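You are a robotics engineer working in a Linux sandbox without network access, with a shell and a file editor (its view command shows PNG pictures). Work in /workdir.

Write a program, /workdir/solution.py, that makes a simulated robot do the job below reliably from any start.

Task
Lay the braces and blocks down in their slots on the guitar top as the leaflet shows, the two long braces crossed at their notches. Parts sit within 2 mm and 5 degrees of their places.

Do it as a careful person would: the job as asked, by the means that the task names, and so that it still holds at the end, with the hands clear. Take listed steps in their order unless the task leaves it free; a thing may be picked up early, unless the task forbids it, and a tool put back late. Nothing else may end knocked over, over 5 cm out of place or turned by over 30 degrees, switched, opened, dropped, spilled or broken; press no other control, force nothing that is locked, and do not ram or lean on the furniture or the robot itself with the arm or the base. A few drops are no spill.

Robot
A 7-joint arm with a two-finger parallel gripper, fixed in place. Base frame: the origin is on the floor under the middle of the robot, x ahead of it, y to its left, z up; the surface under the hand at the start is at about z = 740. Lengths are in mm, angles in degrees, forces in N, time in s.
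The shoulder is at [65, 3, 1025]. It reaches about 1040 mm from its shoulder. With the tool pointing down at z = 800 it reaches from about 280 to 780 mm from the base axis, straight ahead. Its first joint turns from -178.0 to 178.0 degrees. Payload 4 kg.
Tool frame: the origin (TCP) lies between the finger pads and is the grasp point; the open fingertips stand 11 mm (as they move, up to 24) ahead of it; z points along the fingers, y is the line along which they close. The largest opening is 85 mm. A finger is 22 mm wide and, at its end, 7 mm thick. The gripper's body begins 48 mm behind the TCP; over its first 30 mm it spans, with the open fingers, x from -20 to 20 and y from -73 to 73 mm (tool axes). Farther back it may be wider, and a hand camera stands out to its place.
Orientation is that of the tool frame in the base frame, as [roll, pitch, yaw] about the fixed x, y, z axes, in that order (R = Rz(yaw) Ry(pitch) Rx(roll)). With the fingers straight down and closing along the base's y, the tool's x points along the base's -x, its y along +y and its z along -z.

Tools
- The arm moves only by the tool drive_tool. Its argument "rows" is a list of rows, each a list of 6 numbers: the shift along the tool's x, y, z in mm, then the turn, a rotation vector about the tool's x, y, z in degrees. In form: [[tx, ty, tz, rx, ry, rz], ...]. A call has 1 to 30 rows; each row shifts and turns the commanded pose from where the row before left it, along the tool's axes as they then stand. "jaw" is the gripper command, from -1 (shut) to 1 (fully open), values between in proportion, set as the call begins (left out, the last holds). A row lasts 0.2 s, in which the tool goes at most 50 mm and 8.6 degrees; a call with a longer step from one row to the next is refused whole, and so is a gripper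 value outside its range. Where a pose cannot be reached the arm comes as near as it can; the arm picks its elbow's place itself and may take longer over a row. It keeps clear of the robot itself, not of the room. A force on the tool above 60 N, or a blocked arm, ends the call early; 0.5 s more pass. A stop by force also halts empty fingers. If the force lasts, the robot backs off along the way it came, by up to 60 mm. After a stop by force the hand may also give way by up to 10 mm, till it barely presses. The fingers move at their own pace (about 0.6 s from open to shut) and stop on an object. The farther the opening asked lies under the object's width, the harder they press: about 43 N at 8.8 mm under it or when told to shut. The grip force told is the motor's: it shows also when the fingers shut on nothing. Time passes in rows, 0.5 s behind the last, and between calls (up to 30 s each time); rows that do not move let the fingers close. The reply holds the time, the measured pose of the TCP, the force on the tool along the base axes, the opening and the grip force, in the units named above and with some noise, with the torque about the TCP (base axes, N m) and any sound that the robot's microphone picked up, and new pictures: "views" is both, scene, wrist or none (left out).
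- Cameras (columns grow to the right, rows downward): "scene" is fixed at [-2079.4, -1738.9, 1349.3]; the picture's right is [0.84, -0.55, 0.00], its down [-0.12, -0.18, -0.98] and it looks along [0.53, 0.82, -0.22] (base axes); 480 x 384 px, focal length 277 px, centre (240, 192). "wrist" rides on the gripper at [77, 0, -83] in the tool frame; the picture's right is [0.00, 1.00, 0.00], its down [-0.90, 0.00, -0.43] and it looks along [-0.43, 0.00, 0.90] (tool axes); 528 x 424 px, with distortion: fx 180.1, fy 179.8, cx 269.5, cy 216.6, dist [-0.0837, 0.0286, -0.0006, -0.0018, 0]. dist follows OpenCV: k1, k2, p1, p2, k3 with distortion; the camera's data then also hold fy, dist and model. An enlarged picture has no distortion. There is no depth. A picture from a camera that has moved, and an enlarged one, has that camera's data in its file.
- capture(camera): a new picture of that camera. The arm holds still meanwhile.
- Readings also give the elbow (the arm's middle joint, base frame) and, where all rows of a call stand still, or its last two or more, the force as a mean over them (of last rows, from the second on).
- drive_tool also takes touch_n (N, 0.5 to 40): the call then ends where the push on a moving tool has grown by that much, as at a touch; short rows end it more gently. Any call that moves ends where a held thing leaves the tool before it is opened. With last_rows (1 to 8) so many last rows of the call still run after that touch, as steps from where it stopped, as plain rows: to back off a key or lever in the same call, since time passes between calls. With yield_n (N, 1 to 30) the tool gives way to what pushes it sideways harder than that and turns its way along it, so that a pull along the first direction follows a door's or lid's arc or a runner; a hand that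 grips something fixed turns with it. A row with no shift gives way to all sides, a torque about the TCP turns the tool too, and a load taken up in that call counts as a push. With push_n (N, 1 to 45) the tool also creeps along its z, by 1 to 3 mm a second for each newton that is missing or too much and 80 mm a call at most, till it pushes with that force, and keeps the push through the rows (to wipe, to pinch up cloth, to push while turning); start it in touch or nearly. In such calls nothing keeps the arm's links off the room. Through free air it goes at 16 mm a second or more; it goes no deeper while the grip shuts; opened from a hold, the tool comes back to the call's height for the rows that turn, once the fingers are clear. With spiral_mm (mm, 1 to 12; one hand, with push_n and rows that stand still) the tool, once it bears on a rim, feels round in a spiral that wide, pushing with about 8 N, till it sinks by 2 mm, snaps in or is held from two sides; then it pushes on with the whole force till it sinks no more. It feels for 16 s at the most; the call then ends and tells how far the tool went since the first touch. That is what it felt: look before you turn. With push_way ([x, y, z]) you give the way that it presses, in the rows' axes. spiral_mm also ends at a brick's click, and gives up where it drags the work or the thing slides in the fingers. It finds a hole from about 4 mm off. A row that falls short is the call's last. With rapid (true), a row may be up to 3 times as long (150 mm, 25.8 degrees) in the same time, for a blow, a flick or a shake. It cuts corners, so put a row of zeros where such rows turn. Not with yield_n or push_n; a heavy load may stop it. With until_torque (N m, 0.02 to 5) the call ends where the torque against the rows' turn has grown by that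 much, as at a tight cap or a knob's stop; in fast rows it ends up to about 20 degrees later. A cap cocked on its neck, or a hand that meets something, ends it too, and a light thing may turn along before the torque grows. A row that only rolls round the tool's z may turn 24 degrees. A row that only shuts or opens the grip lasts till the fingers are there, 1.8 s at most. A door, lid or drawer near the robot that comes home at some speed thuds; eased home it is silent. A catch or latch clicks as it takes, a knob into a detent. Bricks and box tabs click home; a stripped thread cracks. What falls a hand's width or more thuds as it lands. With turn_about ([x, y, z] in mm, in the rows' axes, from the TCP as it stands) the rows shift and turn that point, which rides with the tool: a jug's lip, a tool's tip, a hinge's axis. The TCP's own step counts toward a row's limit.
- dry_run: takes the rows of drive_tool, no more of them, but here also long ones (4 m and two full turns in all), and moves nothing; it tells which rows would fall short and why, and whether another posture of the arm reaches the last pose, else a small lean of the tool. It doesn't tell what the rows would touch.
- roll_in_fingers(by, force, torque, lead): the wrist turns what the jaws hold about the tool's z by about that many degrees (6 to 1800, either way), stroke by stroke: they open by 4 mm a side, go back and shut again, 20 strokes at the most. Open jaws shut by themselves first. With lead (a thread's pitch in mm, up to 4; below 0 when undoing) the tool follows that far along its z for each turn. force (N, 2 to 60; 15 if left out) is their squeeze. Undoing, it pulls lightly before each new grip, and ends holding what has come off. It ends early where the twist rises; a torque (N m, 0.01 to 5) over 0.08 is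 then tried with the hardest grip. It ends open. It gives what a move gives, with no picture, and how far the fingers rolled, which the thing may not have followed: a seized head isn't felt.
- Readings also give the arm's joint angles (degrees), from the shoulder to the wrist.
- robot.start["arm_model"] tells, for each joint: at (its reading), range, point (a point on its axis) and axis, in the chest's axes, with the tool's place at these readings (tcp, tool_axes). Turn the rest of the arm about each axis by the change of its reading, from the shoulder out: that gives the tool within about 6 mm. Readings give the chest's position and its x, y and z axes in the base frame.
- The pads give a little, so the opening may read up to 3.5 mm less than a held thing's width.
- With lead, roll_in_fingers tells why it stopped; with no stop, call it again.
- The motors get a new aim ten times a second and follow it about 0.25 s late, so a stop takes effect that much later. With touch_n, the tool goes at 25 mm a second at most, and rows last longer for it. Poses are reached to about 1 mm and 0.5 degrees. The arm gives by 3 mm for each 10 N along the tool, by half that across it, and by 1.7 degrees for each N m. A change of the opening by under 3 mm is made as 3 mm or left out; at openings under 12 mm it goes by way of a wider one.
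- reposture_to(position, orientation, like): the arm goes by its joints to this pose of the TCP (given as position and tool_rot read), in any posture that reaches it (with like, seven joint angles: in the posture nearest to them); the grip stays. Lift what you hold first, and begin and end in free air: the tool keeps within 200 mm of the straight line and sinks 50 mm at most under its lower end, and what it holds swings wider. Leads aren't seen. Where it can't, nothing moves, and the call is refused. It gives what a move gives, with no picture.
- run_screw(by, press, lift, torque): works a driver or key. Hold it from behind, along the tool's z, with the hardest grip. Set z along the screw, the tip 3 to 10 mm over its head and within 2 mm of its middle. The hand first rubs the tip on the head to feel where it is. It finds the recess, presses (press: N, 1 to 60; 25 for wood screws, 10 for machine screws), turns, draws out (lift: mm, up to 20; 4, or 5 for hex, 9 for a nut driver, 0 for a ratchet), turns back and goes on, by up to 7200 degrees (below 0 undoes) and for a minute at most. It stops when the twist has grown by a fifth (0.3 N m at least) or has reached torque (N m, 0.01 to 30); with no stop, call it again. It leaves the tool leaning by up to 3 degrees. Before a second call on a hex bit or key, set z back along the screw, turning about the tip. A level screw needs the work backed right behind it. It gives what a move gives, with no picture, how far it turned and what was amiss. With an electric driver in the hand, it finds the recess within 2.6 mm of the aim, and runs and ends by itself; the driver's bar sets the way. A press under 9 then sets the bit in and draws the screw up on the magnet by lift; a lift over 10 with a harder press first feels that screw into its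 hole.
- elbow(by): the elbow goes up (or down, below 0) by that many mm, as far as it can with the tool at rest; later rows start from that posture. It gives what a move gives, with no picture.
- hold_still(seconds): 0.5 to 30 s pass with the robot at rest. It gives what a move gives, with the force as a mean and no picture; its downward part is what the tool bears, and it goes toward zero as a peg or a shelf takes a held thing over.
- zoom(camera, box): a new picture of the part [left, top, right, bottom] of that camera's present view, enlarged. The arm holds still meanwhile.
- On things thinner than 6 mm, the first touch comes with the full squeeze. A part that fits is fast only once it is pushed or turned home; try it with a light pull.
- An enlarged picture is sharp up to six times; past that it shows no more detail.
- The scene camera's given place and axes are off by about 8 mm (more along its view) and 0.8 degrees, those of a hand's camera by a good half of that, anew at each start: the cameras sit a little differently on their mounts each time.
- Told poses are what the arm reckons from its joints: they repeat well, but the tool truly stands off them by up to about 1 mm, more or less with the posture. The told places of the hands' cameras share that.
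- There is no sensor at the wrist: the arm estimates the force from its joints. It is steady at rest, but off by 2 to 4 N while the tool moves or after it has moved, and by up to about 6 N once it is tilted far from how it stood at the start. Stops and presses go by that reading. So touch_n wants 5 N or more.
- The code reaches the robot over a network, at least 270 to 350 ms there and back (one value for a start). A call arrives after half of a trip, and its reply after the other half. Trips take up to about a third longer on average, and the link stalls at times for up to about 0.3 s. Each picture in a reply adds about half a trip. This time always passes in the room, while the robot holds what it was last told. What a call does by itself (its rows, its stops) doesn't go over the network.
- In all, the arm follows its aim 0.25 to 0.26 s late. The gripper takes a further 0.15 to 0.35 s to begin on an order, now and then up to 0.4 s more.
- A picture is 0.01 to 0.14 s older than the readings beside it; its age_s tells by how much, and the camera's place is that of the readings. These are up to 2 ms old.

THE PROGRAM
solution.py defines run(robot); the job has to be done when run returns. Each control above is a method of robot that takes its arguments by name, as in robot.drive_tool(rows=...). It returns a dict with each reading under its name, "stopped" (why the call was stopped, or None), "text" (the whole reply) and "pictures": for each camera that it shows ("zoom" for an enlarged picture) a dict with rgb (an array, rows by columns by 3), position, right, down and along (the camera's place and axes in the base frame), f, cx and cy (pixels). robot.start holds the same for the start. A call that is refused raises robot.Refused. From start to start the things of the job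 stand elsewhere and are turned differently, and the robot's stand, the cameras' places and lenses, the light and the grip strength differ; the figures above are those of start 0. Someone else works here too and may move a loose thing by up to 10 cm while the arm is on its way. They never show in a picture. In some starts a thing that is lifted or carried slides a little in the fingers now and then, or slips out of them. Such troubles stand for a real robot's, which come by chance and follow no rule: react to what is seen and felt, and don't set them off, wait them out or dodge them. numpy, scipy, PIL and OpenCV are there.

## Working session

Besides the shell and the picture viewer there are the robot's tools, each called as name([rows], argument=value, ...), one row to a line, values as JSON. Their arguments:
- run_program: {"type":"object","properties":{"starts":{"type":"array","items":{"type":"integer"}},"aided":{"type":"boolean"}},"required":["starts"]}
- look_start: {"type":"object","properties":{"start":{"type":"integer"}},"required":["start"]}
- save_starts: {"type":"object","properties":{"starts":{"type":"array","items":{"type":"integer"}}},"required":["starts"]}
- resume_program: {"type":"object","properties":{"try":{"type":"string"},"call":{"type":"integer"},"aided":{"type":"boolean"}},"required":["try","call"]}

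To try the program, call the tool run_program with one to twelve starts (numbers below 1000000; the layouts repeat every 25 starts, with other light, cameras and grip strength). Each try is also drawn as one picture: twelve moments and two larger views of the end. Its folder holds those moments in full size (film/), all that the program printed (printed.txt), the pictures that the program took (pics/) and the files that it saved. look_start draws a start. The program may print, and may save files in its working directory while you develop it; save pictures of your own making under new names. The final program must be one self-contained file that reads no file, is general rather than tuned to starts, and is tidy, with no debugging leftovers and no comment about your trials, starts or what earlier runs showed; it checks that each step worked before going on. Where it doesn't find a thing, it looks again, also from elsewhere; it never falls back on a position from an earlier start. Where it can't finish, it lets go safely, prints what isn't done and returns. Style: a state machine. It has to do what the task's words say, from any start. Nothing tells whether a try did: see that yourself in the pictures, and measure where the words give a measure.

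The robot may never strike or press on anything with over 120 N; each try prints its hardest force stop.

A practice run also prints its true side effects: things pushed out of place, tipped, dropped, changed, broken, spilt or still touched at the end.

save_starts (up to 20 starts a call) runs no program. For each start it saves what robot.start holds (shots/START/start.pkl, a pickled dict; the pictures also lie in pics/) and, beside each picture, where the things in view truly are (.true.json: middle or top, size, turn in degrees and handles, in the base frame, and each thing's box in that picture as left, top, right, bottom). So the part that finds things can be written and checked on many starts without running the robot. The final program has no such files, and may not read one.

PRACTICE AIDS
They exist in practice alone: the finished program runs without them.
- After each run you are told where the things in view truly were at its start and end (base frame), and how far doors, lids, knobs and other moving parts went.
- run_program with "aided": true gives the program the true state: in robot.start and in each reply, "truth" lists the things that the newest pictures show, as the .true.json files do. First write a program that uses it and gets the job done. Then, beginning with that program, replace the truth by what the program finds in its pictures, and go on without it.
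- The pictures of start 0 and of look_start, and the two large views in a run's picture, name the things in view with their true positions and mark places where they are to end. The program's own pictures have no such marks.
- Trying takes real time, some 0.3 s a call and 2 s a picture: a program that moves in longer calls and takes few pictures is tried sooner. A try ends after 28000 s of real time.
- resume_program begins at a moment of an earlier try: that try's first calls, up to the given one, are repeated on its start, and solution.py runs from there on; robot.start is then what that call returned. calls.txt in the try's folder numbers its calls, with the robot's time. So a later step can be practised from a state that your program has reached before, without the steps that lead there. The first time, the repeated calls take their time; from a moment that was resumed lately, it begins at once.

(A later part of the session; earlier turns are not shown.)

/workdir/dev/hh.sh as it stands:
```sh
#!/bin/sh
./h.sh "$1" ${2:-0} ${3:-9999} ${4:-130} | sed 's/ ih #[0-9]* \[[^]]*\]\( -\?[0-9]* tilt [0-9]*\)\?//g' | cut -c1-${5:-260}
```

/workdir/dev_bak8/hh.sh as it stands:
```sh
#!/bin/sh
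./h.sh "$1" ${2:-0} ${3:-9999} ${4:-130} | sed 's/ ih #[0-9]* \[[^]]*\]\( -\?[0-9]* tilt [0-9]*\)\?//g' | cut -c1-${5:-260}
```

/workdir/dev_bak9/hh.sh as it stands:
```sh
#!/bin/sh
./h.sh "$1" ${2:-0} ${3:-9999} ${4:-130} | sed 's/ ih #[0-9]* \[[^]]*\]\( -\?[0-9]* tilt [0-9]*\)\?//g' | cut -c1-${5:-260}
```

run_program(starts=[73,74,75,76,77,78,79,80,81,82,87,92], aided=true)

```text
start 73: the program ran to its end; ended at 815 s after 462 calls; force stops 0; side effects: none; picture: runs/064_start73/film.png
truly, at the start (base frame, mm): long lower brace middle [263.0, 591.0, 748.0], turned 45.0 degrees; long upper brace middle [627.0, 202.0, 748.0], turned 46.0 degrees; thick brace middle [291.0, 676.0, 749.0], turned 43.0 degrees; tone bar middle [480.0, 74.0, 747.0], turned 156.0 degrees; tone bar middle [820.0, 189.0, 747.0], turned -124.0 degrees; short brace middle [653.0, 89.0, 745.0], turned 25.0 degrees; short brace middle [669.0, 296.0, 745.0], turned 44.0 degrees; short brace middle [729.0, 228.0, 745.0], turned 58.0 degrees; neck block middle [751.0, 23.0, 760.0], turned 59.0 degrees; tail block middle [659.0, 32.0, 760.0], turned -126.0 degrees; square cleat middle [584.0, 35.0, 743.0], turned 46.0 degrees
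truly, at the end (base frame, mm): long lower brace middle [416.0, 380.0, 763.0], turned -3.0 degrees; long upper brace middle [402.0, 365.0, 763.0], turned -87.0 degrees; thick brace middle [307.0, 476.0, 764.0], turned 45.0 degrees; tone bar middle [493.0, 314.0, 762.0], turned -159.0 degrees; tone bar middle [502.0, 274.0, 762.0], turned -159.0 degrees; short brace middle [518.0, 410.0, 760.0], turned 87.0 degrees; short brace middle [294.0, 414.0, 760.0], turned 135.0 degrees; short brace middle [469.0, 414.0, 760.0], turned 87.0 degrees; short brace middle [368.0, 313.0, 760.0], turned 3.0 degrees; short brace middle [367.0, 488.0, 760.0], turned 135.0 degrees; short brace middle [372.0, 263.0, 760.0], turned 3.0 degrees; flat strip middle [289.0, 493.0, 759.0], turned -135.0 degrees; neck block middle [270.0, 513.0, 775.0], turned 46.0 degrees; tail block middle [538.0, 245.0, 775.0], turned -135.0 degrees; bridge plate middle [448.0, 334.0, 757.0], turned 45.0 degrees; square cleat middle [476.0, 219.0, 758.0], turned 0.0 degrees
All braces and blocks lie in their slots.

start 74: the program ran to its end; ended at 1052 s after 557 calls; force stops 0; side effects: none; picture: runs/064_start74/film.png
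truly, at the start (base frame, mm): long lower brace middle [177.0, 602.0, 748.0], turned 43.0 degrees; long upper brace middle [539.0, 169.0, 748.0], turned 51.0 degrees; thick brace middle [184.0, 681.0, 749.0], turned 44.0 degrees; tone bar middle [596.0, 12.0, 747.0], turned 90.0 degrees; tone bar middle [702.0, 412.0, 747.0], turned -30.0 degrees; short brace middle [570.0, 79.0, 745.0], turned 43.0 degrees; short brace middle [610.0, 176.0, 745.0], turned 49.0 degrees; short brace middle [730.0, 307.0, 745.0], turned 24.0 degrees; neck block middle [718.0, 119.0, 760.0], turned 166.0 degrees; tail block middle [623.0, 133.0, 760.0], turned 29.0 degrees; bracing leaflet middle [516.0, 655.0, 873.0], turned -41.0 degrees
truly, at the end (base frame, mm): long lower brace middle [346.0, 380.0, 763.0], turned -3.0 degrees; long upper brace middle [332.0, 366.0, 763.0], turned -87.0 degrees; thick brace middle [236.0, 476.0, 764.0], turned 45.0 degrees; tone bar middle [423.0, 314.0, 762.0], turned 21.0 degrees; tone bar middle [431.0, 274.0, 762.0], turned 21.0 degrees; short brace middle [298.0, 314.0, 760.0], turned 3.0 degrees; short brace middle [224.0, 414.0, 760.0], turned 135.0 degrees; short brace middle [302.0, 264.0, 760.0], turned 3.0 degrees; short brace middle [448.0, 410.0, 760.0], turned 87.0 degrees; short brace middle [297.0, 487.0, 760.0], turned 135.0 degrees; short brace middle [398.0, 414.0, 760.0], turned 87.0 degrees; flat strip middle [218.0, 493.0, 759.0], turned 45.0 degrees; neck block middle [199.0, 513.0, 775.0], turned -135.0 degrees; tail block middle [467.0, 245.0, 775.0], turned 45.0 degrees; bridge plate middle [377.0, 335.0, 757.0], turned 45.0 degrees; square cleat middle [404.0, 220.0, 758.0], turned 0.0 degrees
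The short brace has slipped out of the fingers.
All braces and blocks lie in their slots.

start 75: the program ran to its end; ended at 1782 s after 912 calls; force stops 0; side effects: none; picture: runs/064_start75/film.png
truly, at the start (base frame, mm): long lower brace middle [588.0, -111.0, 748.0], turned -47.0 degrees; long upper brace middle [209.0, -448.0, 748.0], turned -47.0 degrees; thick brace middle [651.0, -109.0, 749.0], turned -36.0 degrees; tone bar middle [163.0, -678.0, 747.0], turned -42.0 degrees; tone bar middle [347.0, -633.0, 747.0], turned -59.0 degrees; short brace middle [62.0, -474.0, 745.0], turned -64.0 degrees; short brace middle [196.0, -618.0, 745.0], turned -58.0 degrees; short brace middle [318.0, -696.0, 745.0], turned -68.0 degrees; short brace middle [731.0, -114.0, 745.0], turned -30.0 degrees; flat strip middle [799.0, -31.0, 744.0], turned -34.0 degrees; neck block middle [375.0, -753.0, 760.0], turned 104.0 degrees; tail block middle [115.0, -590.0, 760.0], turned -140.0 degrees; bridge plate middle [566.0, 33.0, 752.0], turned -46.0 degrees; square cleat middle [86.0, -423.0, 743.0], turned -10.0 degrees
truly, at the end (base frame, mm): long lower brace middle [415.0, -310.0, 763.0], turned -93.0 degrees; long upper brace middle [401.0, -296.0, 763.0], turned -177.0 degrees; thick brace middle [512.0, -200.0, 764.0], turned -45.0 degrees; tone bar middle [310.0, -396.0, 762.0], turned -69.0 degrees; tone bar middle [349.0, -387.0, 762.0], turned -69.0 degrees; short brace middle [450.0, -363.0, 760.0], turned -3.0 degrees; short brace middle [348.0, -262.0, 760.0], turned -87.0 degrees; short brace middle [449.0, -188.0, 760.0], turned 45.0 degrees; short brace middle [299.0, -266.0, 760.0], turned -87.0 degrees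; short brace middle [445.0, -412.0, 760.0], turned -3.0 degrees; short brace middle [522.0, -262.0, 760.0], turned 45.0 degrees; flat strip middle [529.0, -183.0, 759.0], turned -45.0 degrees; neck block middle [548.0, -163.0, 775.0], turned 135.0 degrees; tail block middle [280.0, -431.0, 775.0], turned -45.0 degrees; bridge plate middle [371.0, -342.0, 757.0], turned -45.0 degrees; square cleat middle [255.0, -370.0, 758.0], turned 0.0 degrees
All braces and blocks lie in their slots.

start 76: the program ran to its end; ended at 927 s after 525 calls; force stops 0; side effects: none; picture: runs/064_start76/film.png
truly, at the start (base frame, mm): long lower brace middle [417.0, 249.0, 748.0], turned 5.0 degrees; long upper brace middle [426.0, -274.0, 748.0], turned 2.0 degrees; thick brace middle [523.0, 414.0, 749.0], turned 180.0 degrees; tone bar middle [471.0, -330.0, 747.0], turned -174.0 degrees; tone bar middle [400.0, -245.0, 747.0], turned -1.0 degrees; short brace middle [484.0, 297.0, 745.0], turned -28.0 degrees; short brace middle [581.0, -335.0, 745.0], turned 7.0 degrees; short brace middle [576.0, 297.0, 745.0], turned -17.0 degrees; short brace middle [652.0, -298.0, 745.0], turned 26.0 degrees; short brace middle [527.0, 359.0, 745.0], turned -3.0 degrees; flat strip middle [345.0, 401.0, 744.0], turned 0.0 degrees; neck block middle [719.0, -399.0, 760.0], turned 155.0 degrees; tail block middle [393.0, -523.0, 760.0], turned -79.0 degrees; bridge plate middle [318.0, 322.0, 752.0], turned -5.0 degrees; square cleat middle [521.0, -432.0, 743.0], turned 43.0 degrees; plate rest middle [318.0, 322.0, 745.0], turned -5.0 degrees
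truly, at the end (base frame, mm): long lower brace middle [463.0, -26.0, 763.0], turned -48.0 degrees; long upper brace middle [444.0, -26.0, 763.0], turned -132.0 degrees; thick brace middle [454.0, 120.0, 764.0], turned 180.0 degrees; tone bar middle [471.0, -128.0, 762.0], turned 156.0 degrees; tone bar middle [449.0, -161.0, 762.0], turned -24.0 degrees; short brace middle [556.0, -77.0, 760.0], turned 42.0 degrees; short brace middle [524.0, -39.0, 760.0], turned 42.0 degrees; short brace middle [401.0, 84.0, 760.0], turned 90.0 degrees; short brace middle [381.0, -39.0, 760.0], turned -42.0 degrees; short brace middle [349.0, -77.0, 760.0], turned -42.0 degrees; short brace middle [505.0, 85.0, 760.0], turned 90.0 degrees; flat strip middle [453.0, 144.0, 759.0], turned 0.0 degrees; neck block middle [453.0, 172.0, 775.0], turned -180.0 degrees; tail block middle [453.0, -207.0, 775.0], turned 0.0 degrees; bridge plate middle [453.0, -80.0, 757.0], turned 0.0 degrees; square cleat middle [391.0, -181.0, 758.0], turned 45.0 degrees
All braces and blocks lie in their slots.

start 77: the program ran to its end; ended at 881 s after 491 calls; force stops 0; side effects: none; picture: runs/064_start77/film.png
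truly, at the start (base frame, mm): long lower brace middle [446.0, 199.0, 748.0], turned 3.0 degrees; long upper brace middle [461.0, -326.0, 748.0], turned -2.0 degrees; thick brace middle [514.0, 239.0, 749.0], turned -1.0 degrees; tone bar middle [357.0, -372.0, 747.0], turned -11.0 degrees; tone bar middle [569.0, -372.0, 747.0], turned 5.0 degrees; short brace middle [428.0, -434.0, 745.0], turned 10.0 degrees; short brace middle [481.0, 325.0, 745.0], turned 29.0 degrees; short brace middle [468.0, -374.0, 745.0], turned 37.0 degrees; short brace middle [643.0, -409.0, 745.0], turned -22.0 degrees; short brace middle [655.0, 270.0, 745.0], turned -8.0 degrees; flat strip middle [773.0, 155.0, 744.0], turned 58.0 degrees; neck block middle [713.0, -503.0, 760.0], turned 72.0 degrees; tail block middle [480.0, -541.0, 760.0], turned -69.0 degrees; square cleat middle [325.0, -438.0, 743.0], turned 131.0 degrees
truly, at the end (base frame, mm): long lower brace middle [464.0, -76.0, 763.0], turned -48.0 degrees; long upper brace middle [443.0, -76.0, 763.0], turned -132.0 degrees; thick brace middle [454.0, 70.0, 764.0], turned 0.0 degrees; tone bar middle [449.0, -211.0, 762.0], turned -24.0 degrees; tone bar middle [471.0, -177.0, 762.0], turned -24.0 degrees; short brace middle [350.0, -127.0, 760.0], turned -42.0 degrees; short brace middle [401.0, 34.0, 760.0], turned 90.0 degrees; short brace middle [556.0, -128.0, 760.0], turned 42.0 degrees; short brace middle [524.0, -89.0, 760.0], turned 42.0 degrees; short brace middle [505.0, 34.0, 760.0], turned 90.0 degrees; short brace middle [381.0, -89.0, 760.0], turned -42.0 degrees; flat strip middle [453.0, 94.0, 759.0], turned 0.0 degrees; neck block middle [453.0, 122.0, 775.0], turned 180.0 degrees; tail block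 middle [453.0, -257.0, 775.0], turned 0.0 degrees; bridge plate middle [453.0, -130.0, 757.0], turned 0.0 degrees; square cleat middle [390.0, -231.0, 758.0], turned 135.0 degrees
All braces and blocks lie in their slots.

start 78: the program ran to its end; ended at 1056 s after 552 calls; force stops 0; side effects: none; picture: runs/064_start78/film.png
truly, at the start (base frame, mm): long lower brace middle [161.0, 498.0, 748.0], turned 43.0 degrees; long upper brace middle [576.0, 153.0, 748.0], turned 48.0 degrees; tone bar middle [575.0, -36.0, 747.0], turned 14.0 degrees; tone bar middle [739.0, 10.0, 747.0], turned -90.0 degrees; short brace middle [532.0, 11.0, 745.0], turned 59.0 degrees; short brace middle [633.0, 113.0, 745.0], turned 60.0 degrees; short brace middle [677.0, 175.0, 745.0], turned 32.0 degrees; neck block middle [818.0, 256.0, 760.0], turned 171.0 degrees; tail block middle [676.0, 96.0, 760.0], turned 48.0 degrees; square cleat middle [262.0, 174.0, 743.0], turned 46.0 degrees
truly, at the end (base frame, mm): long lower brace middle [381.0, 344.0, 763.0], turned -3.0 degrees; long upper brace middle [367.0, 330.0, 763.0], turned -87.0 degrees; thick brace middle [271.0, 441.0, 764.0], turned 45.0 degrees; tone bar middle [458.0, 279.0, 762.0], turned 21.0 degrees; tone bar middle [466.0, 239.0, 762.0], turned -159.0 degrees; short brace middle [332.0, 278.0, 760.0], turned 3.0 degrees; short brace middle [333.0, 452.0, 760.0], turned 135.0 degrees; short brace middle [483.0, 375.0, 760.0], turned 87.0 degrees; short brace middle [434.0, 379.0, 760.0], turned 87.0 degrees; short brace middle [259.0, 379.0, 760.0], turned 135.0 degrees; short brace middle [337.0, 229.0, 760.0], turned 3.0 degrees; flat strip middle [254.0, 458.0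, 759.0], turned -135.0 degrees; neck block middle [234.0, 478.0, 775.0], turned -135.0 degrees; tail block middle [502.0, 210.0, 775.0], turned 45.0 degrees; bridge plate middle [412.0, 299.0, 757.0], turned 45.0 degrees; square cleat middle [440.0, 184.0, 758.0], turned 0.0 degrees
The bridge plate has slipped out of the fingers.
The tail block has slipped out of the fingers.
All braces and blocks lie in their slots.

start 79: the program ran to its end; ended at 1105 s after 585 calls; force stops 0; side effects: none; picture: runs/064_start79/film.png
truly, at the start (base frame, mm): long lower brace middle [531.0, 380.0, 748.0], turned 177.0 degrees; long upper brace middle [525.0, -133.0, 748.0], turned -9.0 degrees; thick brace middle [637.0, 434.0, 749.0], turned -1.0 degrees; tone bar middle [515.0, -346.0, 747.0], turned -118.0 degrees; tone bar middle [810.0, -102.0, 747.0], turned 91.0 degrees; short brace middle [534.0, -248.0, 745.0], turned 7.0 degrees; short brace middle [555.0, -187.0, 745.0], turned -4.0 degrees; short brace middle [666.0, -204.0, 745.0], turned -12.0 degrees; short brace middle [618.0, 466.0, 745.0], turned 5.0 degrees; neck block middle [710.0, -362.0, 760.0], turned -75.0 degrees; tail block middle [696.0, -245.0, 760.0], turned 166.0 degrees; square cleat middle [420.0, -217.0, 743.0], turned -51.0 degrees
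truly, at the end (base frame, mm): long lower brace middle [563.0, 123.0, 763.0], turned -48.0 degrees; long upper brace middle [543.0, 123.0, 763.0], turned -132.0 degrees; thick brace middle [554.0, 270.0, 764.0], turned 0.0 degrees; tone bar middle [570.0, 23.0, 762.0], turned -24.0 degrees; tone bar middle [549.0, -11.0, 762.0], turned 156.0 degrees; short brace middle [481.0, 111.0, 760.0], turned -42.0 degrees; short brace middle [625.0, 111.0, 760.0], turned 42.0 degrees; short brace middle [605.0, 234.0, 760.0], turned 90.0 degrees; short brace middle [501.0, 234.0, 760.0], turned 89.0 degrees; short brace middle [656.0, 72.0, 760.0], turned 42.0 degrees; short brace middle [449.0, 73.0, 760.0], turned -42.0 degrees; flat strip middle [553.0, 294.0, 759.0], turned -180.0 degrees; neck block middle [553.0, 321.0, 775.0], turned 0.0 degrees; tail block middle [553.0, -57.0, 775.0], turned -180.0 degrees; bridge plate middle [554.0, 70.0, 757.0], turned 0.0 degrees; square cleat middle [491.0, -31.0, 758.0], turned -45.0 degrees
The square cleat has slipped out of the fingers.
All braces and blocks lie in their slots.

start 80: the program ran to its end; ended at 937 s after 502 calls; force stops 0; side effects: none; picture: runs/064_start80/film.png
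truly, at the start (base frame, mm): long upper brace middle [615.0, 86.0, 748.0], turned 39.0 degrees; tone bar middle [681.0, -71.0, 747.0], turned 155.0 degrees; tone bar middle [857.0, 253.0, 747.0], turned 92.0 degrees; short brace middle [476.0, 23.0, 745.0], turned 60.0 degrees; short brace middle [671.0, 219.0, 745.0], turned 35.0 degrees; short brace middle [725.0, 110.0, 745.0], turned 28.0 degrees; neck block middle [856.0, 27.0, 760.0], turned -19.0 degrees; tail block middle [781.0, 17.0, 760.0], turned 133.0 degrees; square cleat middle [682.0, 17.0, 743.0], turned 27.0 degrees
truly, at the end (base frame, mm): long lower brace middle [416.0, 310.0, 763.0], turned -3.0 degrees; long upper brace middle [402.0, 296.0, 763.0], turned -87.0 degrees; thick brace middle [307.0, 405.0, 764.0], turned 45.0 degrees; tone bar middle [494.0, 244.0, 762.0], turned -159.0 degrees; tone bar middle [501.0, 203.0, 762.0], turned 21.0 degrees; short brace middle [469.0, 343.0, 760.0], turned 87.0 degrees; short brace middle [518.0, 339.0, 760.0], turned 87.0 degrees; short brace middle [294.0, 343.0, 760.0], turned 135.0 degrees; short brace middle [368.0, 242.0, 760.0], turned 3.0 degrees; short brace middle [367.0, 417.0, 760.0], turned 135.0 degrees; short brace middle [372.0, 193.0, 760.0], turned 3.0 degrees; flat strip middle [290.0, 423.0, 759.0], turned -135.0 degrees; neck block middle [269.0, 441.0, 775.0], turned 45.0 degrees; tail block middle [537.0, 174.0, 775.0], turned -135.0 degrees; bridge plate middle [447.0, 264.0, 757.0], turned 45.0 degrees; square cleat middle [476.0, 148.0, 758.0], turned 0.0 degrees
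All braces and blocks lie in their slots.

start 81: the program ran to its end; ended at 983 s after 533 calls; force stops 0; side effects: none; picture: runs/064_start81/film.png
truly, at the start (base frame, mm): long upper brace middle [463.0, 227.0, 748.0], turned 47.0 degrees; tone bar middle [422.0, 127.0, 747.0], turned 50.0 degrees; tone bar middle [644.0, 341.0, 747.0], turned 122.0 degrees; short brace middle [575.0, 136.0, 745.0], turned 50.0 degrees; short brace middle [524.0, 236.0, 745.0], turned 55.0 degrees; short brace middle [639.0, 263.0, 745.0], turned 10.0 degrees; neck block middle [700.0, 137.0, 760.0], turned -165.0 degrees; tail block middle [585.0, 51.0, 760.0], turned 87.0 degrees; square cleat middle [513.0, 36.0, 743.0], turned -142.0 degrees
truly, at the end (base frame, mm): long lower brace middle [310.0, 415.0, 763.0], turned -3.0 degrees; long upper brace middle [296.0, 401.0, 763.0], turned -87.0 degrees; thick brace middle [200.0, 512.0, 764.0], turned 45.0 degrees; tone bar middle [388.0, 349.0, 762.0], turned 21.0 degrees; tone bar middle [396.0, 310.0, 762.0], turned -159.0 degrees; short brace middle [262.0, 348.0, 760.0], turned 3.0 degrees; short brace middle [266.0, 299.0, 760.0], turned 3.0 degrees; short brace middle [262.0, 523.0, 760.0], turned 135.0 degrees; short brace middle [362.0, 450.0, 760.0], turned 87.0 degrees; short brace middle [188.0, 449.0, 760.0], turned 135.0 degrees; short brace middle [413.0, 445.0, 760.0], turned 87.0 degrees; flat strip middle [183.0, 529.0, 759.0], turned 45.0 degrees; neck block middle [163.0, 548.0, 775.0], turned -135.0 degrees; tail block middle [431.0, 280.0, 775.0], turned 45.0 degrees; bridge plate middle [341.0, 370.0, 757.0], turned 45.0 degrees; square cleat middle [369.0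, 255.0, 758.0], turned -180.0 degrees
The square cleat has slipped out of the fingers.
All braces and blocks lie in their slots.

start 82: the program ran to its end; ended at 872 s after 479 calls; force stops 0; side effects: none; picture: runs/064_start82/film.png
truly, at the start (base frame, mm): long lower brace middle [152.0, 503.0, 748.0], turned 49.0 degrees; long upper brace middle [578.0, 125.0, 748.0], turned 39.0 degrees; thick brace middle [187.0, 602.0, 749.0], turned 45.0 degrees; tone bar middle [416.0, 32.0, 747.0], turned 137.0 degrees; tone bar middle [624.0, 46.0, 747.0], turned 45.0 degrees; short brace middle [507.0, 123.0, 745.0], turned 38.0 degrees; short brace middle [43.0, 557.0, 745.0], turned 80.0 degrees; short brace middle [551.0, 174.0, 745.0], turned 42.0 degrees; short brace middle [136.0, 616.0, 745.0], turned 38.0 degrees; short brace middle [706.0, 271.0, 745.0], turned 32.0 degrees; short brace middle [83.0, 639.0, 745.0], turned 25.0 degrees; flat strip middle [303.0, 735.0, 744.0], turned 153.0 degrees; neck block middle [840.0, 168.0, 760.0], turned -159.0 degrees; tail block middle [735.0, 148.0, 760.0], turned -147.0 degrees; bridge plate middle [37.0, 472.0, 752.0], turned 37.0 degrees; square cleat middle [649.0, -31.0, 743.0], turned -97.0 degrees
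truly, at the end (base frame, mm): long lower brace middle [381.0, 345.0, 763.0], turned -3.0 degrees; long upper brace middle [366.0, 331.0, 763.0], turned -87.0 degrees; thick brace middle [271.0, 441.0, 764.0], turned 45.0 degrees; tone bar middle [466.0, 239.0, 762.0], turned -159.0 degrees; tone bar middle [459.0, 279.0, 762.0], turned 21.0 degrees; short brace middle [332.0, 278.0, 760.0], turned 3.0 degrees; short brace middle [332.0, 452.0, 760.0], turned 135.0 degrees; short brace middle [483.0, 374.0, 760.0], turned 87.0 degrees; short brace middle [433.0, 379.0, 760.0], turned 87.0 degrees; short brace middle [259.0, 378.0, 760.0], turned 135.0 degrees; short brace middle [336.0, 228.0, 760.0], turned 3.0 degrees; flat strip middle [254.0, 458.0, 759.0], turned 45.0 degrees; neck block middle [234.0, 477.0, 775.0], turned -135.0 degrees; tail block middle [503.0, 210.0, 775.0], turned -135.0 degrees; bridge plate middle [412.0, 299.0, 757.0], turned 45.0 degrees; square cleat middle [440.0, 184.0, 758.0], turned -90.0 degrees
All braces and blocks lie in their slots.

start 87: the program ran to its end; ended at 923 s after 492 calls; force stops 0; side effects: none; picture: runs/064_start87/film.png
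truly, at the start (base frame, mm): long lower brace middle [140.0, 636.0, 748.0], turned 47.0 degrees; long upper brace middle [513.0, 195.0, 748.0], turned 48.0 degrees; thick brace middle [108.0, 672.0, 749.0], turned 47.0 degrees; tone bar middle [744.0, 209.0, 747.0], turned 172.0 degrees; tone bar middle [652.0, 384.0, 747.0], turned 111.0 degrees; short brace middle [444.0, 51.0, 745.0], turned 43.0 degrees; short brace middle [22.0, 675.0, 745.0], turned 63.0 degrees; short brace middle [76.0, 710.0, 745.0], turned 41.0 degrees; short brace middle [591.0, 213.0, 745.0], turned 62.0 degrees; short brace middle [153.0, 798.0, 745.0], turned 53.0 degrees; flat strip middle [60.0, 804.0, 744.0], turned -171.0 degrees; neck block middle [621.0, 100.0, 760.0], turned -119.0 degrees; tail block middle [626.0, 188.0, 760.0], turned -123.0 degrees; bridge plate middle [-51.0, 551.0, 752.0], turned 52.0 degrees; square cleat middle [487.0, -8.0, 743.0], turned -89.0 degrees; plate rest middle [-51.0, 551.0, 745.0], turned 52.0 degrees
truly, at the end (base frame, mm): long lower brace middle [311.0, 415.0, 763.0], turned -3.0 degrees; long upper brace middle [296.0, 402.0, 763.0], turned -87.0 degrees; thick brace middle [200.0, 511.0, 764.0], turned 45.0 degrees; tone bar middle [388.0, 349.0, 762.0], turned -159.0 degrees; tone bar middle [396.0, 309.0, 762.0], turned -159.0 degrees; short brace middle [262.0, 523.0, 760.0], turned 135.0 degrees; short brace middle [188.0, 450.0, 760.0], turned 135.0 degrees; short brace middle [363.0, 450.0, 760.0], turned 87.0 degrees; short brace middle [262.0, 348.0, 760.0], turned 3.0 degrees; short brace middle [412.0, 445.0, 760.0], turned 87.0 degrees; short brace middle [267.0, 299.0, 760.0], turned 3.0 degrees; flat strip middle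 [183.0, 528.0, 759.0], turned -135.0 degrees; neck block middle [163.0, 549.0, 775.0], turned -135.0 degrees; tail block middle [432.0, 280.0, 775.0], turned -135.0 degrees; bridge plate middle [342.0, 370.0, 757.0], turned 45.0 degrees; square cleat middle [369.0, 255.0, 758.0], turned -90.0 degrees
All braces and blocks lie in their slots.

start 92: the program ran to its end; ended at 986 s after 549 calls; force stops 0; side effects: none; picture: runs/064_start92/film.png
truly, at the start (base frame, mm): long lower brace middle [435.0, 311.0, 748.0], turned 1.0 degrees; long upper brace middle [434.0, -237.0, 748.0], turned 0.0 degrees; thick brace middle [496.0, 355.0, 749.0], turned 0.0 degrees; tone bar middle [465.0, -285.0, 747.0], turned 178.0 degrees; tone bar middle [748.0, -314.0, 747.0], turned 32.0 degrees; short brace middle [383.0, -332.0, 745.0], turned -10.0 degrees; short brace middle [427.0, 412.0, 745.0], turned -15.0 degrees; short brace middle [594.0, -281.0, 745.0], turned -22.0 degrees; short brace middle [509.0, 398.0, 745.0], turned 25.0 degrees; short brace middle [677.0, -216.0, 745.0], turned -6.0 degrees; short brace middle [605.0, 402.0, 745.0], turned 35.0 degrees; flat strip middle [528.0, 489.0, 744.0], turned 148.0 degrees; neck block middle [550.0, -380.0, 760.0], turned -164.0 degrees; tail block middle [458.0, -388.0, 760.0], turned -103.0 degrees; bridge plate middle [325.0, 385.0, 752.0], turned -11.0 degrees; square cleat middle [332.0, -312.0, 743.0], turned -68.0 degrees
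truly, at the end (base frame, mm): long lower brace middle [463.0, 24.0, 763.0], turned -48.0 degrees; long upper brace middle [443.0, 24.0, 763.0], turned -132.0 degrees; thick brace middle [454.0, 170.0, 764.0], turned 0.0 degrees; tone bar middle [471.0, -77.0, 762.0], turned 156.0 degrees; tone bar middle [449.0, -111.0, 762.0], turned -24.0 degrees; short brace middle [349.0, -27.0, 760.0], turned -42.0 degrees; short brace middle [555.0, -27.0, 760.0], turned 42.0 degrees; short brace middle [505.0, 134.0, 760.0], turned 90.0 degrees; short brace middle [524.0, 11.0, 760.0], turned 42.0 degrees; short brace middle [381.0, 11.0, 760.0], turned -42.0 degrees; short brace middle [401.0, 135.0, 760.0], turned 90.0 degrees; flat strip middle [453.0, 194.0, 759.0], turned -180.0 degrees; neck block middle [453.0, 222.0, 775.0], turned 180.0 degrees; tail block middle [453.0, -157.0, 775.0], turned 0.0 degrees; bridge plate middle [453.0, -30.0, 757.0], turned 0.0 degrees; square cleat middle [391.0, -131.0, 758.0], turned -45.0 degrees
All braces and blocks lie in their slots.
```

```bash
cd /workdir/dev && ls && cat odd.sh && ./odd.sh 064_start75 | head -150
```

```text
b10.txt
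b2.txt
b3.txt
b4.txt
b5.txt
b6.txt
b7.txt
b8.txt
b9.txt
base.py
devlog.py
dl.py
e1.py
e10.py
e2.py
e3.py
e4.py
e5.py
e6.py
e7.py
e8.py
e9.py
ed.py
f.sh
fin.py
g.sh
g17.npy
h.sh
hh.sh
hook_cross.py
hook_drop.py
hook_probe.py
hook_roll.py
hook_roll2.py
hook_tilt.py
lg.sh
lg2.sh
lib.py
mk.sh
odd.sh
p1_geo.py
p2_vis.py
p2b_fit.py
p3_arm.py
p4_scene.py
p5_plan.py
p6_job.py
res.py
rim.npy
side.txt
t1.py
t10.py
t11.py
t12.py
t13.py
t14.py
t15.py
t16.py
t17.py
t2.py
t20.py
t21.py
t23.py
t24.py
t25.py
t26.py
t27.py
t28.py
t29.py
t3.py
t30.py
t31.py
t32.py
t33.py
t34.py
t35.py
t36.py
t37.py
t38.py
t4.py
t40.py
t41.py
t42.py
t43.py
t44.py
t45.py
t46.py
t47.py
t48.py
t49.py
t5.py
t50.py
t51.py
t52.py
t53.py
t54.py
t55.py
t56.py
t57.py
t58.py
t59.py
t6.py
t60.py
t61.py
t62.py
t63.py
t64.py
t65.py
t66.py
t67.py
t68.py
t69.py
t7.py
t70.py
t71.py
t72.py
t73.py
t74.py
t75.py
t8.py
t80.py
t81.py
t82.py
t83.py
t84.py
t9.py
tab.py
v0.py
vars.txt
x_fine.py
x_roll.py
x_roll2.py
x_roll3.py
x_survey.py
#!/bin/sh
./hh.sh "$@" | grep -v "|rim [-0-9.]* |lower\( s[02]:[-0-9.]*\)* |home [-0-9.]* ok[-0-9.]*\( |read_notch\)\?$" | grep -v "^ |find_template |calibrate$" | sed 's/|review\( ok[-0-9.]*\)*/|review/'
40 level 739.3458547826294 [-0.9 0.69 -2.38 -0.37 -0.42 -0.32] |survey
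64 found 16 [] #1
187 SLOT 2 bridge plate cost 2.9 [34, 22, 0, 0] lay [180. -0. -0] look 0.99 #12 grip 22.0 |lower 2.3 |home 0.2 ok-0.3
450 SLOT 8 short brace cost 0.6 [19, 7, 6, 0] lay [180. 6. 0] look 0.98 #36 grip 6.8 |rim 1.5 1.1 |lower s0:1.3 s0:0.7 |home 0.1 ok-1.0
650 notch [0.02 0.02 0.63 0. ] #54 |read_notch
655 notch [0.74 0. 0. 0. ] #55
699 SLOT 13 long upper brace cost 2.5 [21, 9, 0, 0] lay [180. -0. -0] look 0.0 #60 |survey
728 found 3 [long l 1.00] #61
740 examined [long lower brace, [0, 0, 1], [-1, 2, -0]] #62 |read_notch
746 notch [0.01 0.01 0.33 0.07] #63
746 SLOT 13 long upper brace cost 1.8 [21, 9, 0, 0] lay [0. -0. 0] look 1.0 #64 |survey
784 found 3 [long l 1.00] #65
795 examined [long lower brace, [0, 0, 1], [-1, 1, -0]] #66 |read_notch
802 notch [0. 0.02 0.38 0.03] #67
802 SLOT 13 long upper brace cost 1.8 [21, 9, 0, 0] lay [-0. -0. -0] look 1.0 #68 |survey
840 found 3 [long l 1.00] #69
852 examined [long lower brace, [0, 0, 1], [-1, 1, -0]] #70 |read_notch
858 notch [0.03 0.06 0.4 0.02] #71
858 SLOT 13 long upper brace cost 1.8 [21, 9, 0, 0] lay [-0. -0. -0] look 1.0 #72 |survey
897 found 3 [long l 1.00] #73
908 examined [long lower brace, [0, 0, 1], [-1, 1, 0]] #74 |read_notch
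914 notch [0.02 0.03 0.63 0. ] #75
914 SLOT 13 long upper brace cost 1.8 [21, 9, 0, 0] lay [0. -0. 0] look 1.0 #76 |survey
953 found 3 [long l 1.00] #77
966 examined [long lower brace, [0, 0, 1], [-1, 1, 0]] #78 |read_notch
971 notch [0. 0.1 0.49 0.12] #79
971 SLOT 13 long upper brace cost 1.8 [21, 9, 0, 0] lay [0. -0. 0] look 1.0 #80 |survey
1009 found 3 [long l 1.00] #81
1021 examined [long lower brace, [0, 0, 1], [-1, 1, 0]] #82 |read_notch
1028 notch [0.02 0.03 0.39 0.04] #83
1028 SLOT 13 long upper brace cost 1.8 [21, 9, 0, 0] lay [-0. -0. -0] look 1.0 #84 |survey
1065 found 3 [long l 1.00] #85
1077 examined [long lower brace, [0, 0, 1], [-1, 1, -0]] #86 |read_notch
1084 notch [0.03 0.04 0.63 0. ] #87
1084 SLOT 13 long upper brace cost 1.8 [21, 9, 0, 0] lay [-0. -0. -0] look 1.0 #88 |survey
1123 found 3 [long l 1.00] #89
1134 examined [long lower brace, [0, 0, 1], [-2, 2, 0]] #90 |read_notch
1141 notch [0. 0.01 0.37 0.03] #91
1141 SLOT 13 long upper brace cost 1.8 [21, 9, 0, 0] lay [-0. -0. -0] look 1.0 #92 |survey
1180 found 3 [long l 1.00] #93
1192 examined [long lower brace, [0, 0, 1], [-1, 1, -0]] #94 |read_notch
1198 notch [0. 0.09 0.35 0.12] #95
1201 notch [0.02 0.11 0.59 0.21] #96
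1201 SLOT 13 long upper brace cost 1.8 [21, 9, 0, 0] lay [-0. -0. -0] look 1.0 #97 |survey
1240 found 3 [long l 1.00] #98
1253 examined [long lower brace, [0, 0, 1], [-1, 1, -0]] #99 |read_notch
1260 notch [0. 0.02 0.33 0.06] #100
1260 SLOT 13 long upper brace cost 1.8 [21, 9, 0, 0] lay [0. -0. 0] look 1.0 #101 |survey
1297 found 3 [long l 1.00] #102
1309 examined [long lower brace, [0, 0, 1], [-1, 1, -0]] #103 |read_notch
1316 notch [0.02 0.03 0.56 0. ] #104
1316 SLOT 13 long upper brace cost 1.8 [21, 9, 0, 0] lay [-0. -0. -0] look 1.0 #105 |survey
1354 found 3 [long l 1.00] #106
1367 examined [long lower brace, [0, 0, 1], [-1, 1, 0]] #107 |read_notch
1373 notch [0.05 0.03 0.53 0.02] #108
1373 SLOT 13 long upper brace cost 1.8 [21, 9, 0, 0] lay [-0. -0. -0] look 1.0 #109 |survey
1410 found 3 [long l 1.00] #110
1422 examined [long lower brace, [0, 0, 1], [-1, 1, 0]] #111 |read_notch
1428 notch [0.03 0.06 0.33 0.13] #112
1431 notch [0.06 0. 0.64 0.07] #113
1431 SLOT 13 long upper brace cost 1.8 [21, 9, 0, 0] lay [-0. -0. -0] look 1.0 #114 grip 8.8 |cross p7.7 p7.9 p7.8 p7.8 p7.9 p7.8 p7.9 p7.8 p7.7 p7.5 p7.6 |lift_off |set_down -1.6
1529 examined [long lower brace, [0, 0, 1], [-9, 8, -0]] #117 round #118 strays [long , 4293, 0.92, long , 41
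1545 clear long lower brace [10. -7. 16. 0. -0. 132] [21. 9. 0. 0] |home -0.1 ok2.0 |review |read_notch
1598 notch [0. 0. 0.68 0.02] #121
1598 SLOT 13 long upper brace cost 0.2 [21, 9, 0, 0] lay [-0. 0. 0] look 1.0 #122 grip 9.2 |cross p7.5 p7.2 p4.3 |lower s0:1.1 s0:0.1 |home 0.0 ok2.2
1698 SLOT 15 neck block cost 4.4 [40, 28, 18, 0] lay [180. 18. 0] look 0.99 #130 grip 27.9 |rim -0.4 |lower s0:1.1 s0:0.3 |home -0.2 ok-1.2 |review check [0.44 0.69 0.16] 1.0 wrong 0 60 slot 4 end 4.5 5 ok-0.1 ok-0.3 ok0.4 ok-0.2 ok0
```

```bash
cd /workdir/dev && grep -n "" ../runs/064_start75/log.txt | sed -n '1,2000p' | awk -F: '{print}' | grep -n "notch\|SLOT 1[23]\|found\|examined" | head -30; echo; awk '$1+0>=640 && $1+0<=850' ../runs/064_start75/log.txt | cut -c1-220 | head -90
```

```text
5:5:  63.9 found 16 []  #1
385:385: 646.9 state read_notch 
387:387: 649.9    notch [0.02 0.02 0.63 0.  ]  #54
390:390: 649.9 state read_notch 
392:392: 655.4    notch [0.74 0.   0.   0.  ]  #55
395:395: 655.4 SLOT 12 long lower brace cost 2.1 [21, 9, 0, 0] lay  [-180.   -0.    0.] 
424:424: 698.9 SLOT 13 long upper brace cost 2.5 [21, 9, 0, 0] lay  [180.  -0.  -0.] 
431:431: 728.4 found 3 ['long l 1.00']  #61
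436:436: 740.3 examined [('long lower brace', array([0., 0., 1.]), array([-1.,  2., -0.]))]  #62
439:439: 740.3 state read_notch 
441:441: 746.4    notch [0.01 0.01 0.33 0.07]  #63
444:444: 746.4 SLOT 13 long upper brace cost 1.8 [21, 9, 0, 0] lay  [ 0. -0.  0.] 
451:451: 783.5 found 3 ['long l 1.00']  #65
456:456: 795.2 examined [('long lower brace', array([0., 0., 1.]), array([-1.,  1., -0.]))]  #66
459:459: 795.2 state read_notch 
461:461: 801.5    notch [0.   0.02 0.38 0.03]  #67
464:464: 801.5 SLOT 13 long upper brace cost 1.8 [21, 9, 0, 0] lay  [-0. -0. -0.] 
471:471: 840.2 found 3 ['long l 1.00']  #69
476:476: 852.0 examined [('long lower brace', array([0., 0., 1.]), array([-1.,  1., -0.]))]  #70
479:479: 852.0 state read_notch 
481:481: 858.2    notch [0.03 0.06 0.4  0.02]  #71
484:484: 858.2 SLOT 13 long upper brace cost 1.8 [21, 9, 0, 0] lay  [-0. -0. -0.] 
491:491: 896.7 found 3 ['long l 1.00']  #73
496:496: 908.1 examined [('long lower brace', array([0., 0., 1.]), array([-1.,  1.,  0.]))]  #74
499:499: 908.1 state read_notch 
501:501: 914.5    notch [0.02 0.03 0.63 0.  ]  #75
504:504: 914.5 SLOT 13 long upper brace cost 1.8 [21, 9, 0, 0] lay  [ 0. -0.  0.] 
511:511: 953.3 found 3 ['long l 1.00']  #77
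516:516: 965.5 examined [('long lower brace', array([ 0., -0.,  1.]), array([-1.,  1.,  0.]))]  #78
519:519: 965.5 state read_notch 

 640.1    touch [ 0.04  0.07 -0.   -0.    0.   -0.1 ] [-2.0, 1.5, -0.9] 
 641.9 state check 
 644.0    at [-28, 27, 20, 113, -10, 34, -16] 
 644.0    reg [ 0.39  0.28 -0.    0.    0.   -0.09] 185 0.91 
 646.9    at [-55, 22, 16, 121, -12, 30, 12] 
 646.9    reg [-0.15 -0.11 -0.   -0.    0.   -0.12] 265 0.98 
 646.9    seen  #53
 646.9    check [-0.1   0.25  0.23] 1.0 wrong 0 991 slot 11 end 0.9 2 
 646.9 state choose 
 646.9 state select 
 646.9 state read_notch 
 649.9    at [-89, 35, -3, 106, -17, 28, 55] 
 649.9    notch [0.02 0.02 0.63 0.  ]  #54
 649.9 state choose 
 649.9 state select 
 649.9 state read_notch 
 655.4    at [21, 46, 33, 89, -19, 40, -33] 
 655.4    notch [0.74 0.   0.   0.  ]  #55
 655.4 state choose 
 655.4 state select 
 655.4 SLOT 12 long lower brace cost 2.1 [21, 9, 0, 0] lay  [-180.   -0.    0.] 
 655.4 state approach 
 659.4    at [-1, 47, 25, 76, -21, 61, -18] 
 659.4    look [-0.42 -0.01 -0.08] 1.0  #56
 666.8    down [-0.16  0.2  -0.14  0.1   0.3   0.01] None 
 666.8 state grip 
 668.6    grip 8.8 38.6 [1.5, -1.2, -0.4] 
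 668.6    inhand [ 0.43 -0.03  0.09] 0.96 8.8  #57 truth [ 1.6 -0.7 -0.5] -0 tilt 0
 668.6 state carry 
 673.2    at [-23, 42, 37, 97, -31, 51, -20] 
 673.2    inhand [-0.15 -0.04 -0.03] 0.93 8.8  #58 truth [ 0.5 -0.1 -0.4] 0 tilt 1
 673.2    reg [ 0.48  0.32  0.    0.   -0.   -0.05] 197 0.97 
 673.2 state rest_on_rim 
 678.7    touch [-0.46  0.05  0.24  0.2  -0.1  -0.31] [-1.2, -0.1, -0.6] 
 678.7 state lower 
 681.8    sink 3.7 0 [-0.11  0.03 -1.7  -0.1   0.1  -0.21] [0.3, 1.0, -0.5] 
 683.2    sink 1.9 0 [ 0.1   0.02 -0.2  -0.1   0.   -0.21] [1.7, -0.8, 0.2] 
 683.2 state release 
 686.3 state press_home 
 691.9    touch [-0.15  0.23  0.03 -0.1  -0.2   0.1 ] [-0.5, -2.8, -0.3] 
 693.7 state check 
 695.8    at [2, 20, 49, 120, -14, 41, -38] 
 695.8    reg [ 0.25  0.07 -0.    0.    0.   -0.  ] 261 1.0 
 698.9    at [1, 38, 43, 92, -21, 56, -47] 
 698.9    reg [ 1.41  1.17 -0.    0.    0.   -0.07] 214 0.87 
 698.9    seen  #59
 698.9    check [1.1  0.98 0.06] 0.99 wrong 0 1202 slot 12 end 1.9 2 
 698.9 state choose 
 698.9 state select 
 698.9 SLOT 13 long upper brace cost 2.5 [21, 9, 0, 0] lay  [180.  -0.  -0.] 
 698.9 state approach 
 703.1    at [-55, 40, 24, 90, -19, 53, 39] 
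 703.1    look [ 0.  0. -0.] 0.0  #60
 703.1 state choose 
 703.1 state survey 
 706.1    at [-45, 27, 26, 90, -14, 63, 29] 
 728.4 found 3 ['long l 1.00']  #61
 728.4 state choose 
 728.4 state examine 
 737.2    at [-86, 30, 30, 107, -40, 47, 94] 
 740.3    at [-68, 16, 28, 132, -39, 30, 83] 
 740.3 examined [('long lower brace', array([0., 0., 1.]), array([-1.,  2., -0.]))]  #62
 740.3 state choose 
 740.3 state select 
 740.3 state read_notch 
 746.4    at [-81, 40, 26, 100, -44, 43, 88] 
 746.4    notch [0.01 0.01 0.33 0.07]  #63
 746.4 state choose 
 746.4 state select 
 746.4 SLOT 13 long upper brace cost 1.8 [21, 9, 0, 0] lay  [ 0. -0.  0.] 
 746.4 state approach 
 753.7    at [-42, 57, 78, 105, -60, 72, -88] 
 753.7    look [7.21 0.31 0.02] 1.0  #64
 753.7 state choose 
 753.7 state survey 
 760.8    at [-33, 25, 47, 99, -22, 62, 41] 
 783.5 found 3 ['long l 1.00']  #65
 783.5 state choose 
 783.5 state examine 
 792.1    at [-79, 33, 41, 107, -47, 51, 101] 
 795.2    at [-58, 17, 41, 132, -45, 33, 88] 
 795.2 examined [('long lower brace', array([0., 0., 1.]), array([-1.,  1., -0.]))]  #66
 795.2 state choose 
 795.2 state select 
 795.2 state read_notch 
 801.5    at [-74, 42, 37, 100, -53, 48, 94] 
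 801.5    notch [0.   0.02 0.38 0.03]  #67
 801.5 state choose 
 801.5 state select 
 801.5 SLOT 13 long upper brace cost 1.8 [21, 9, 0, 0] lay  [-0. -0. -0.] 
```

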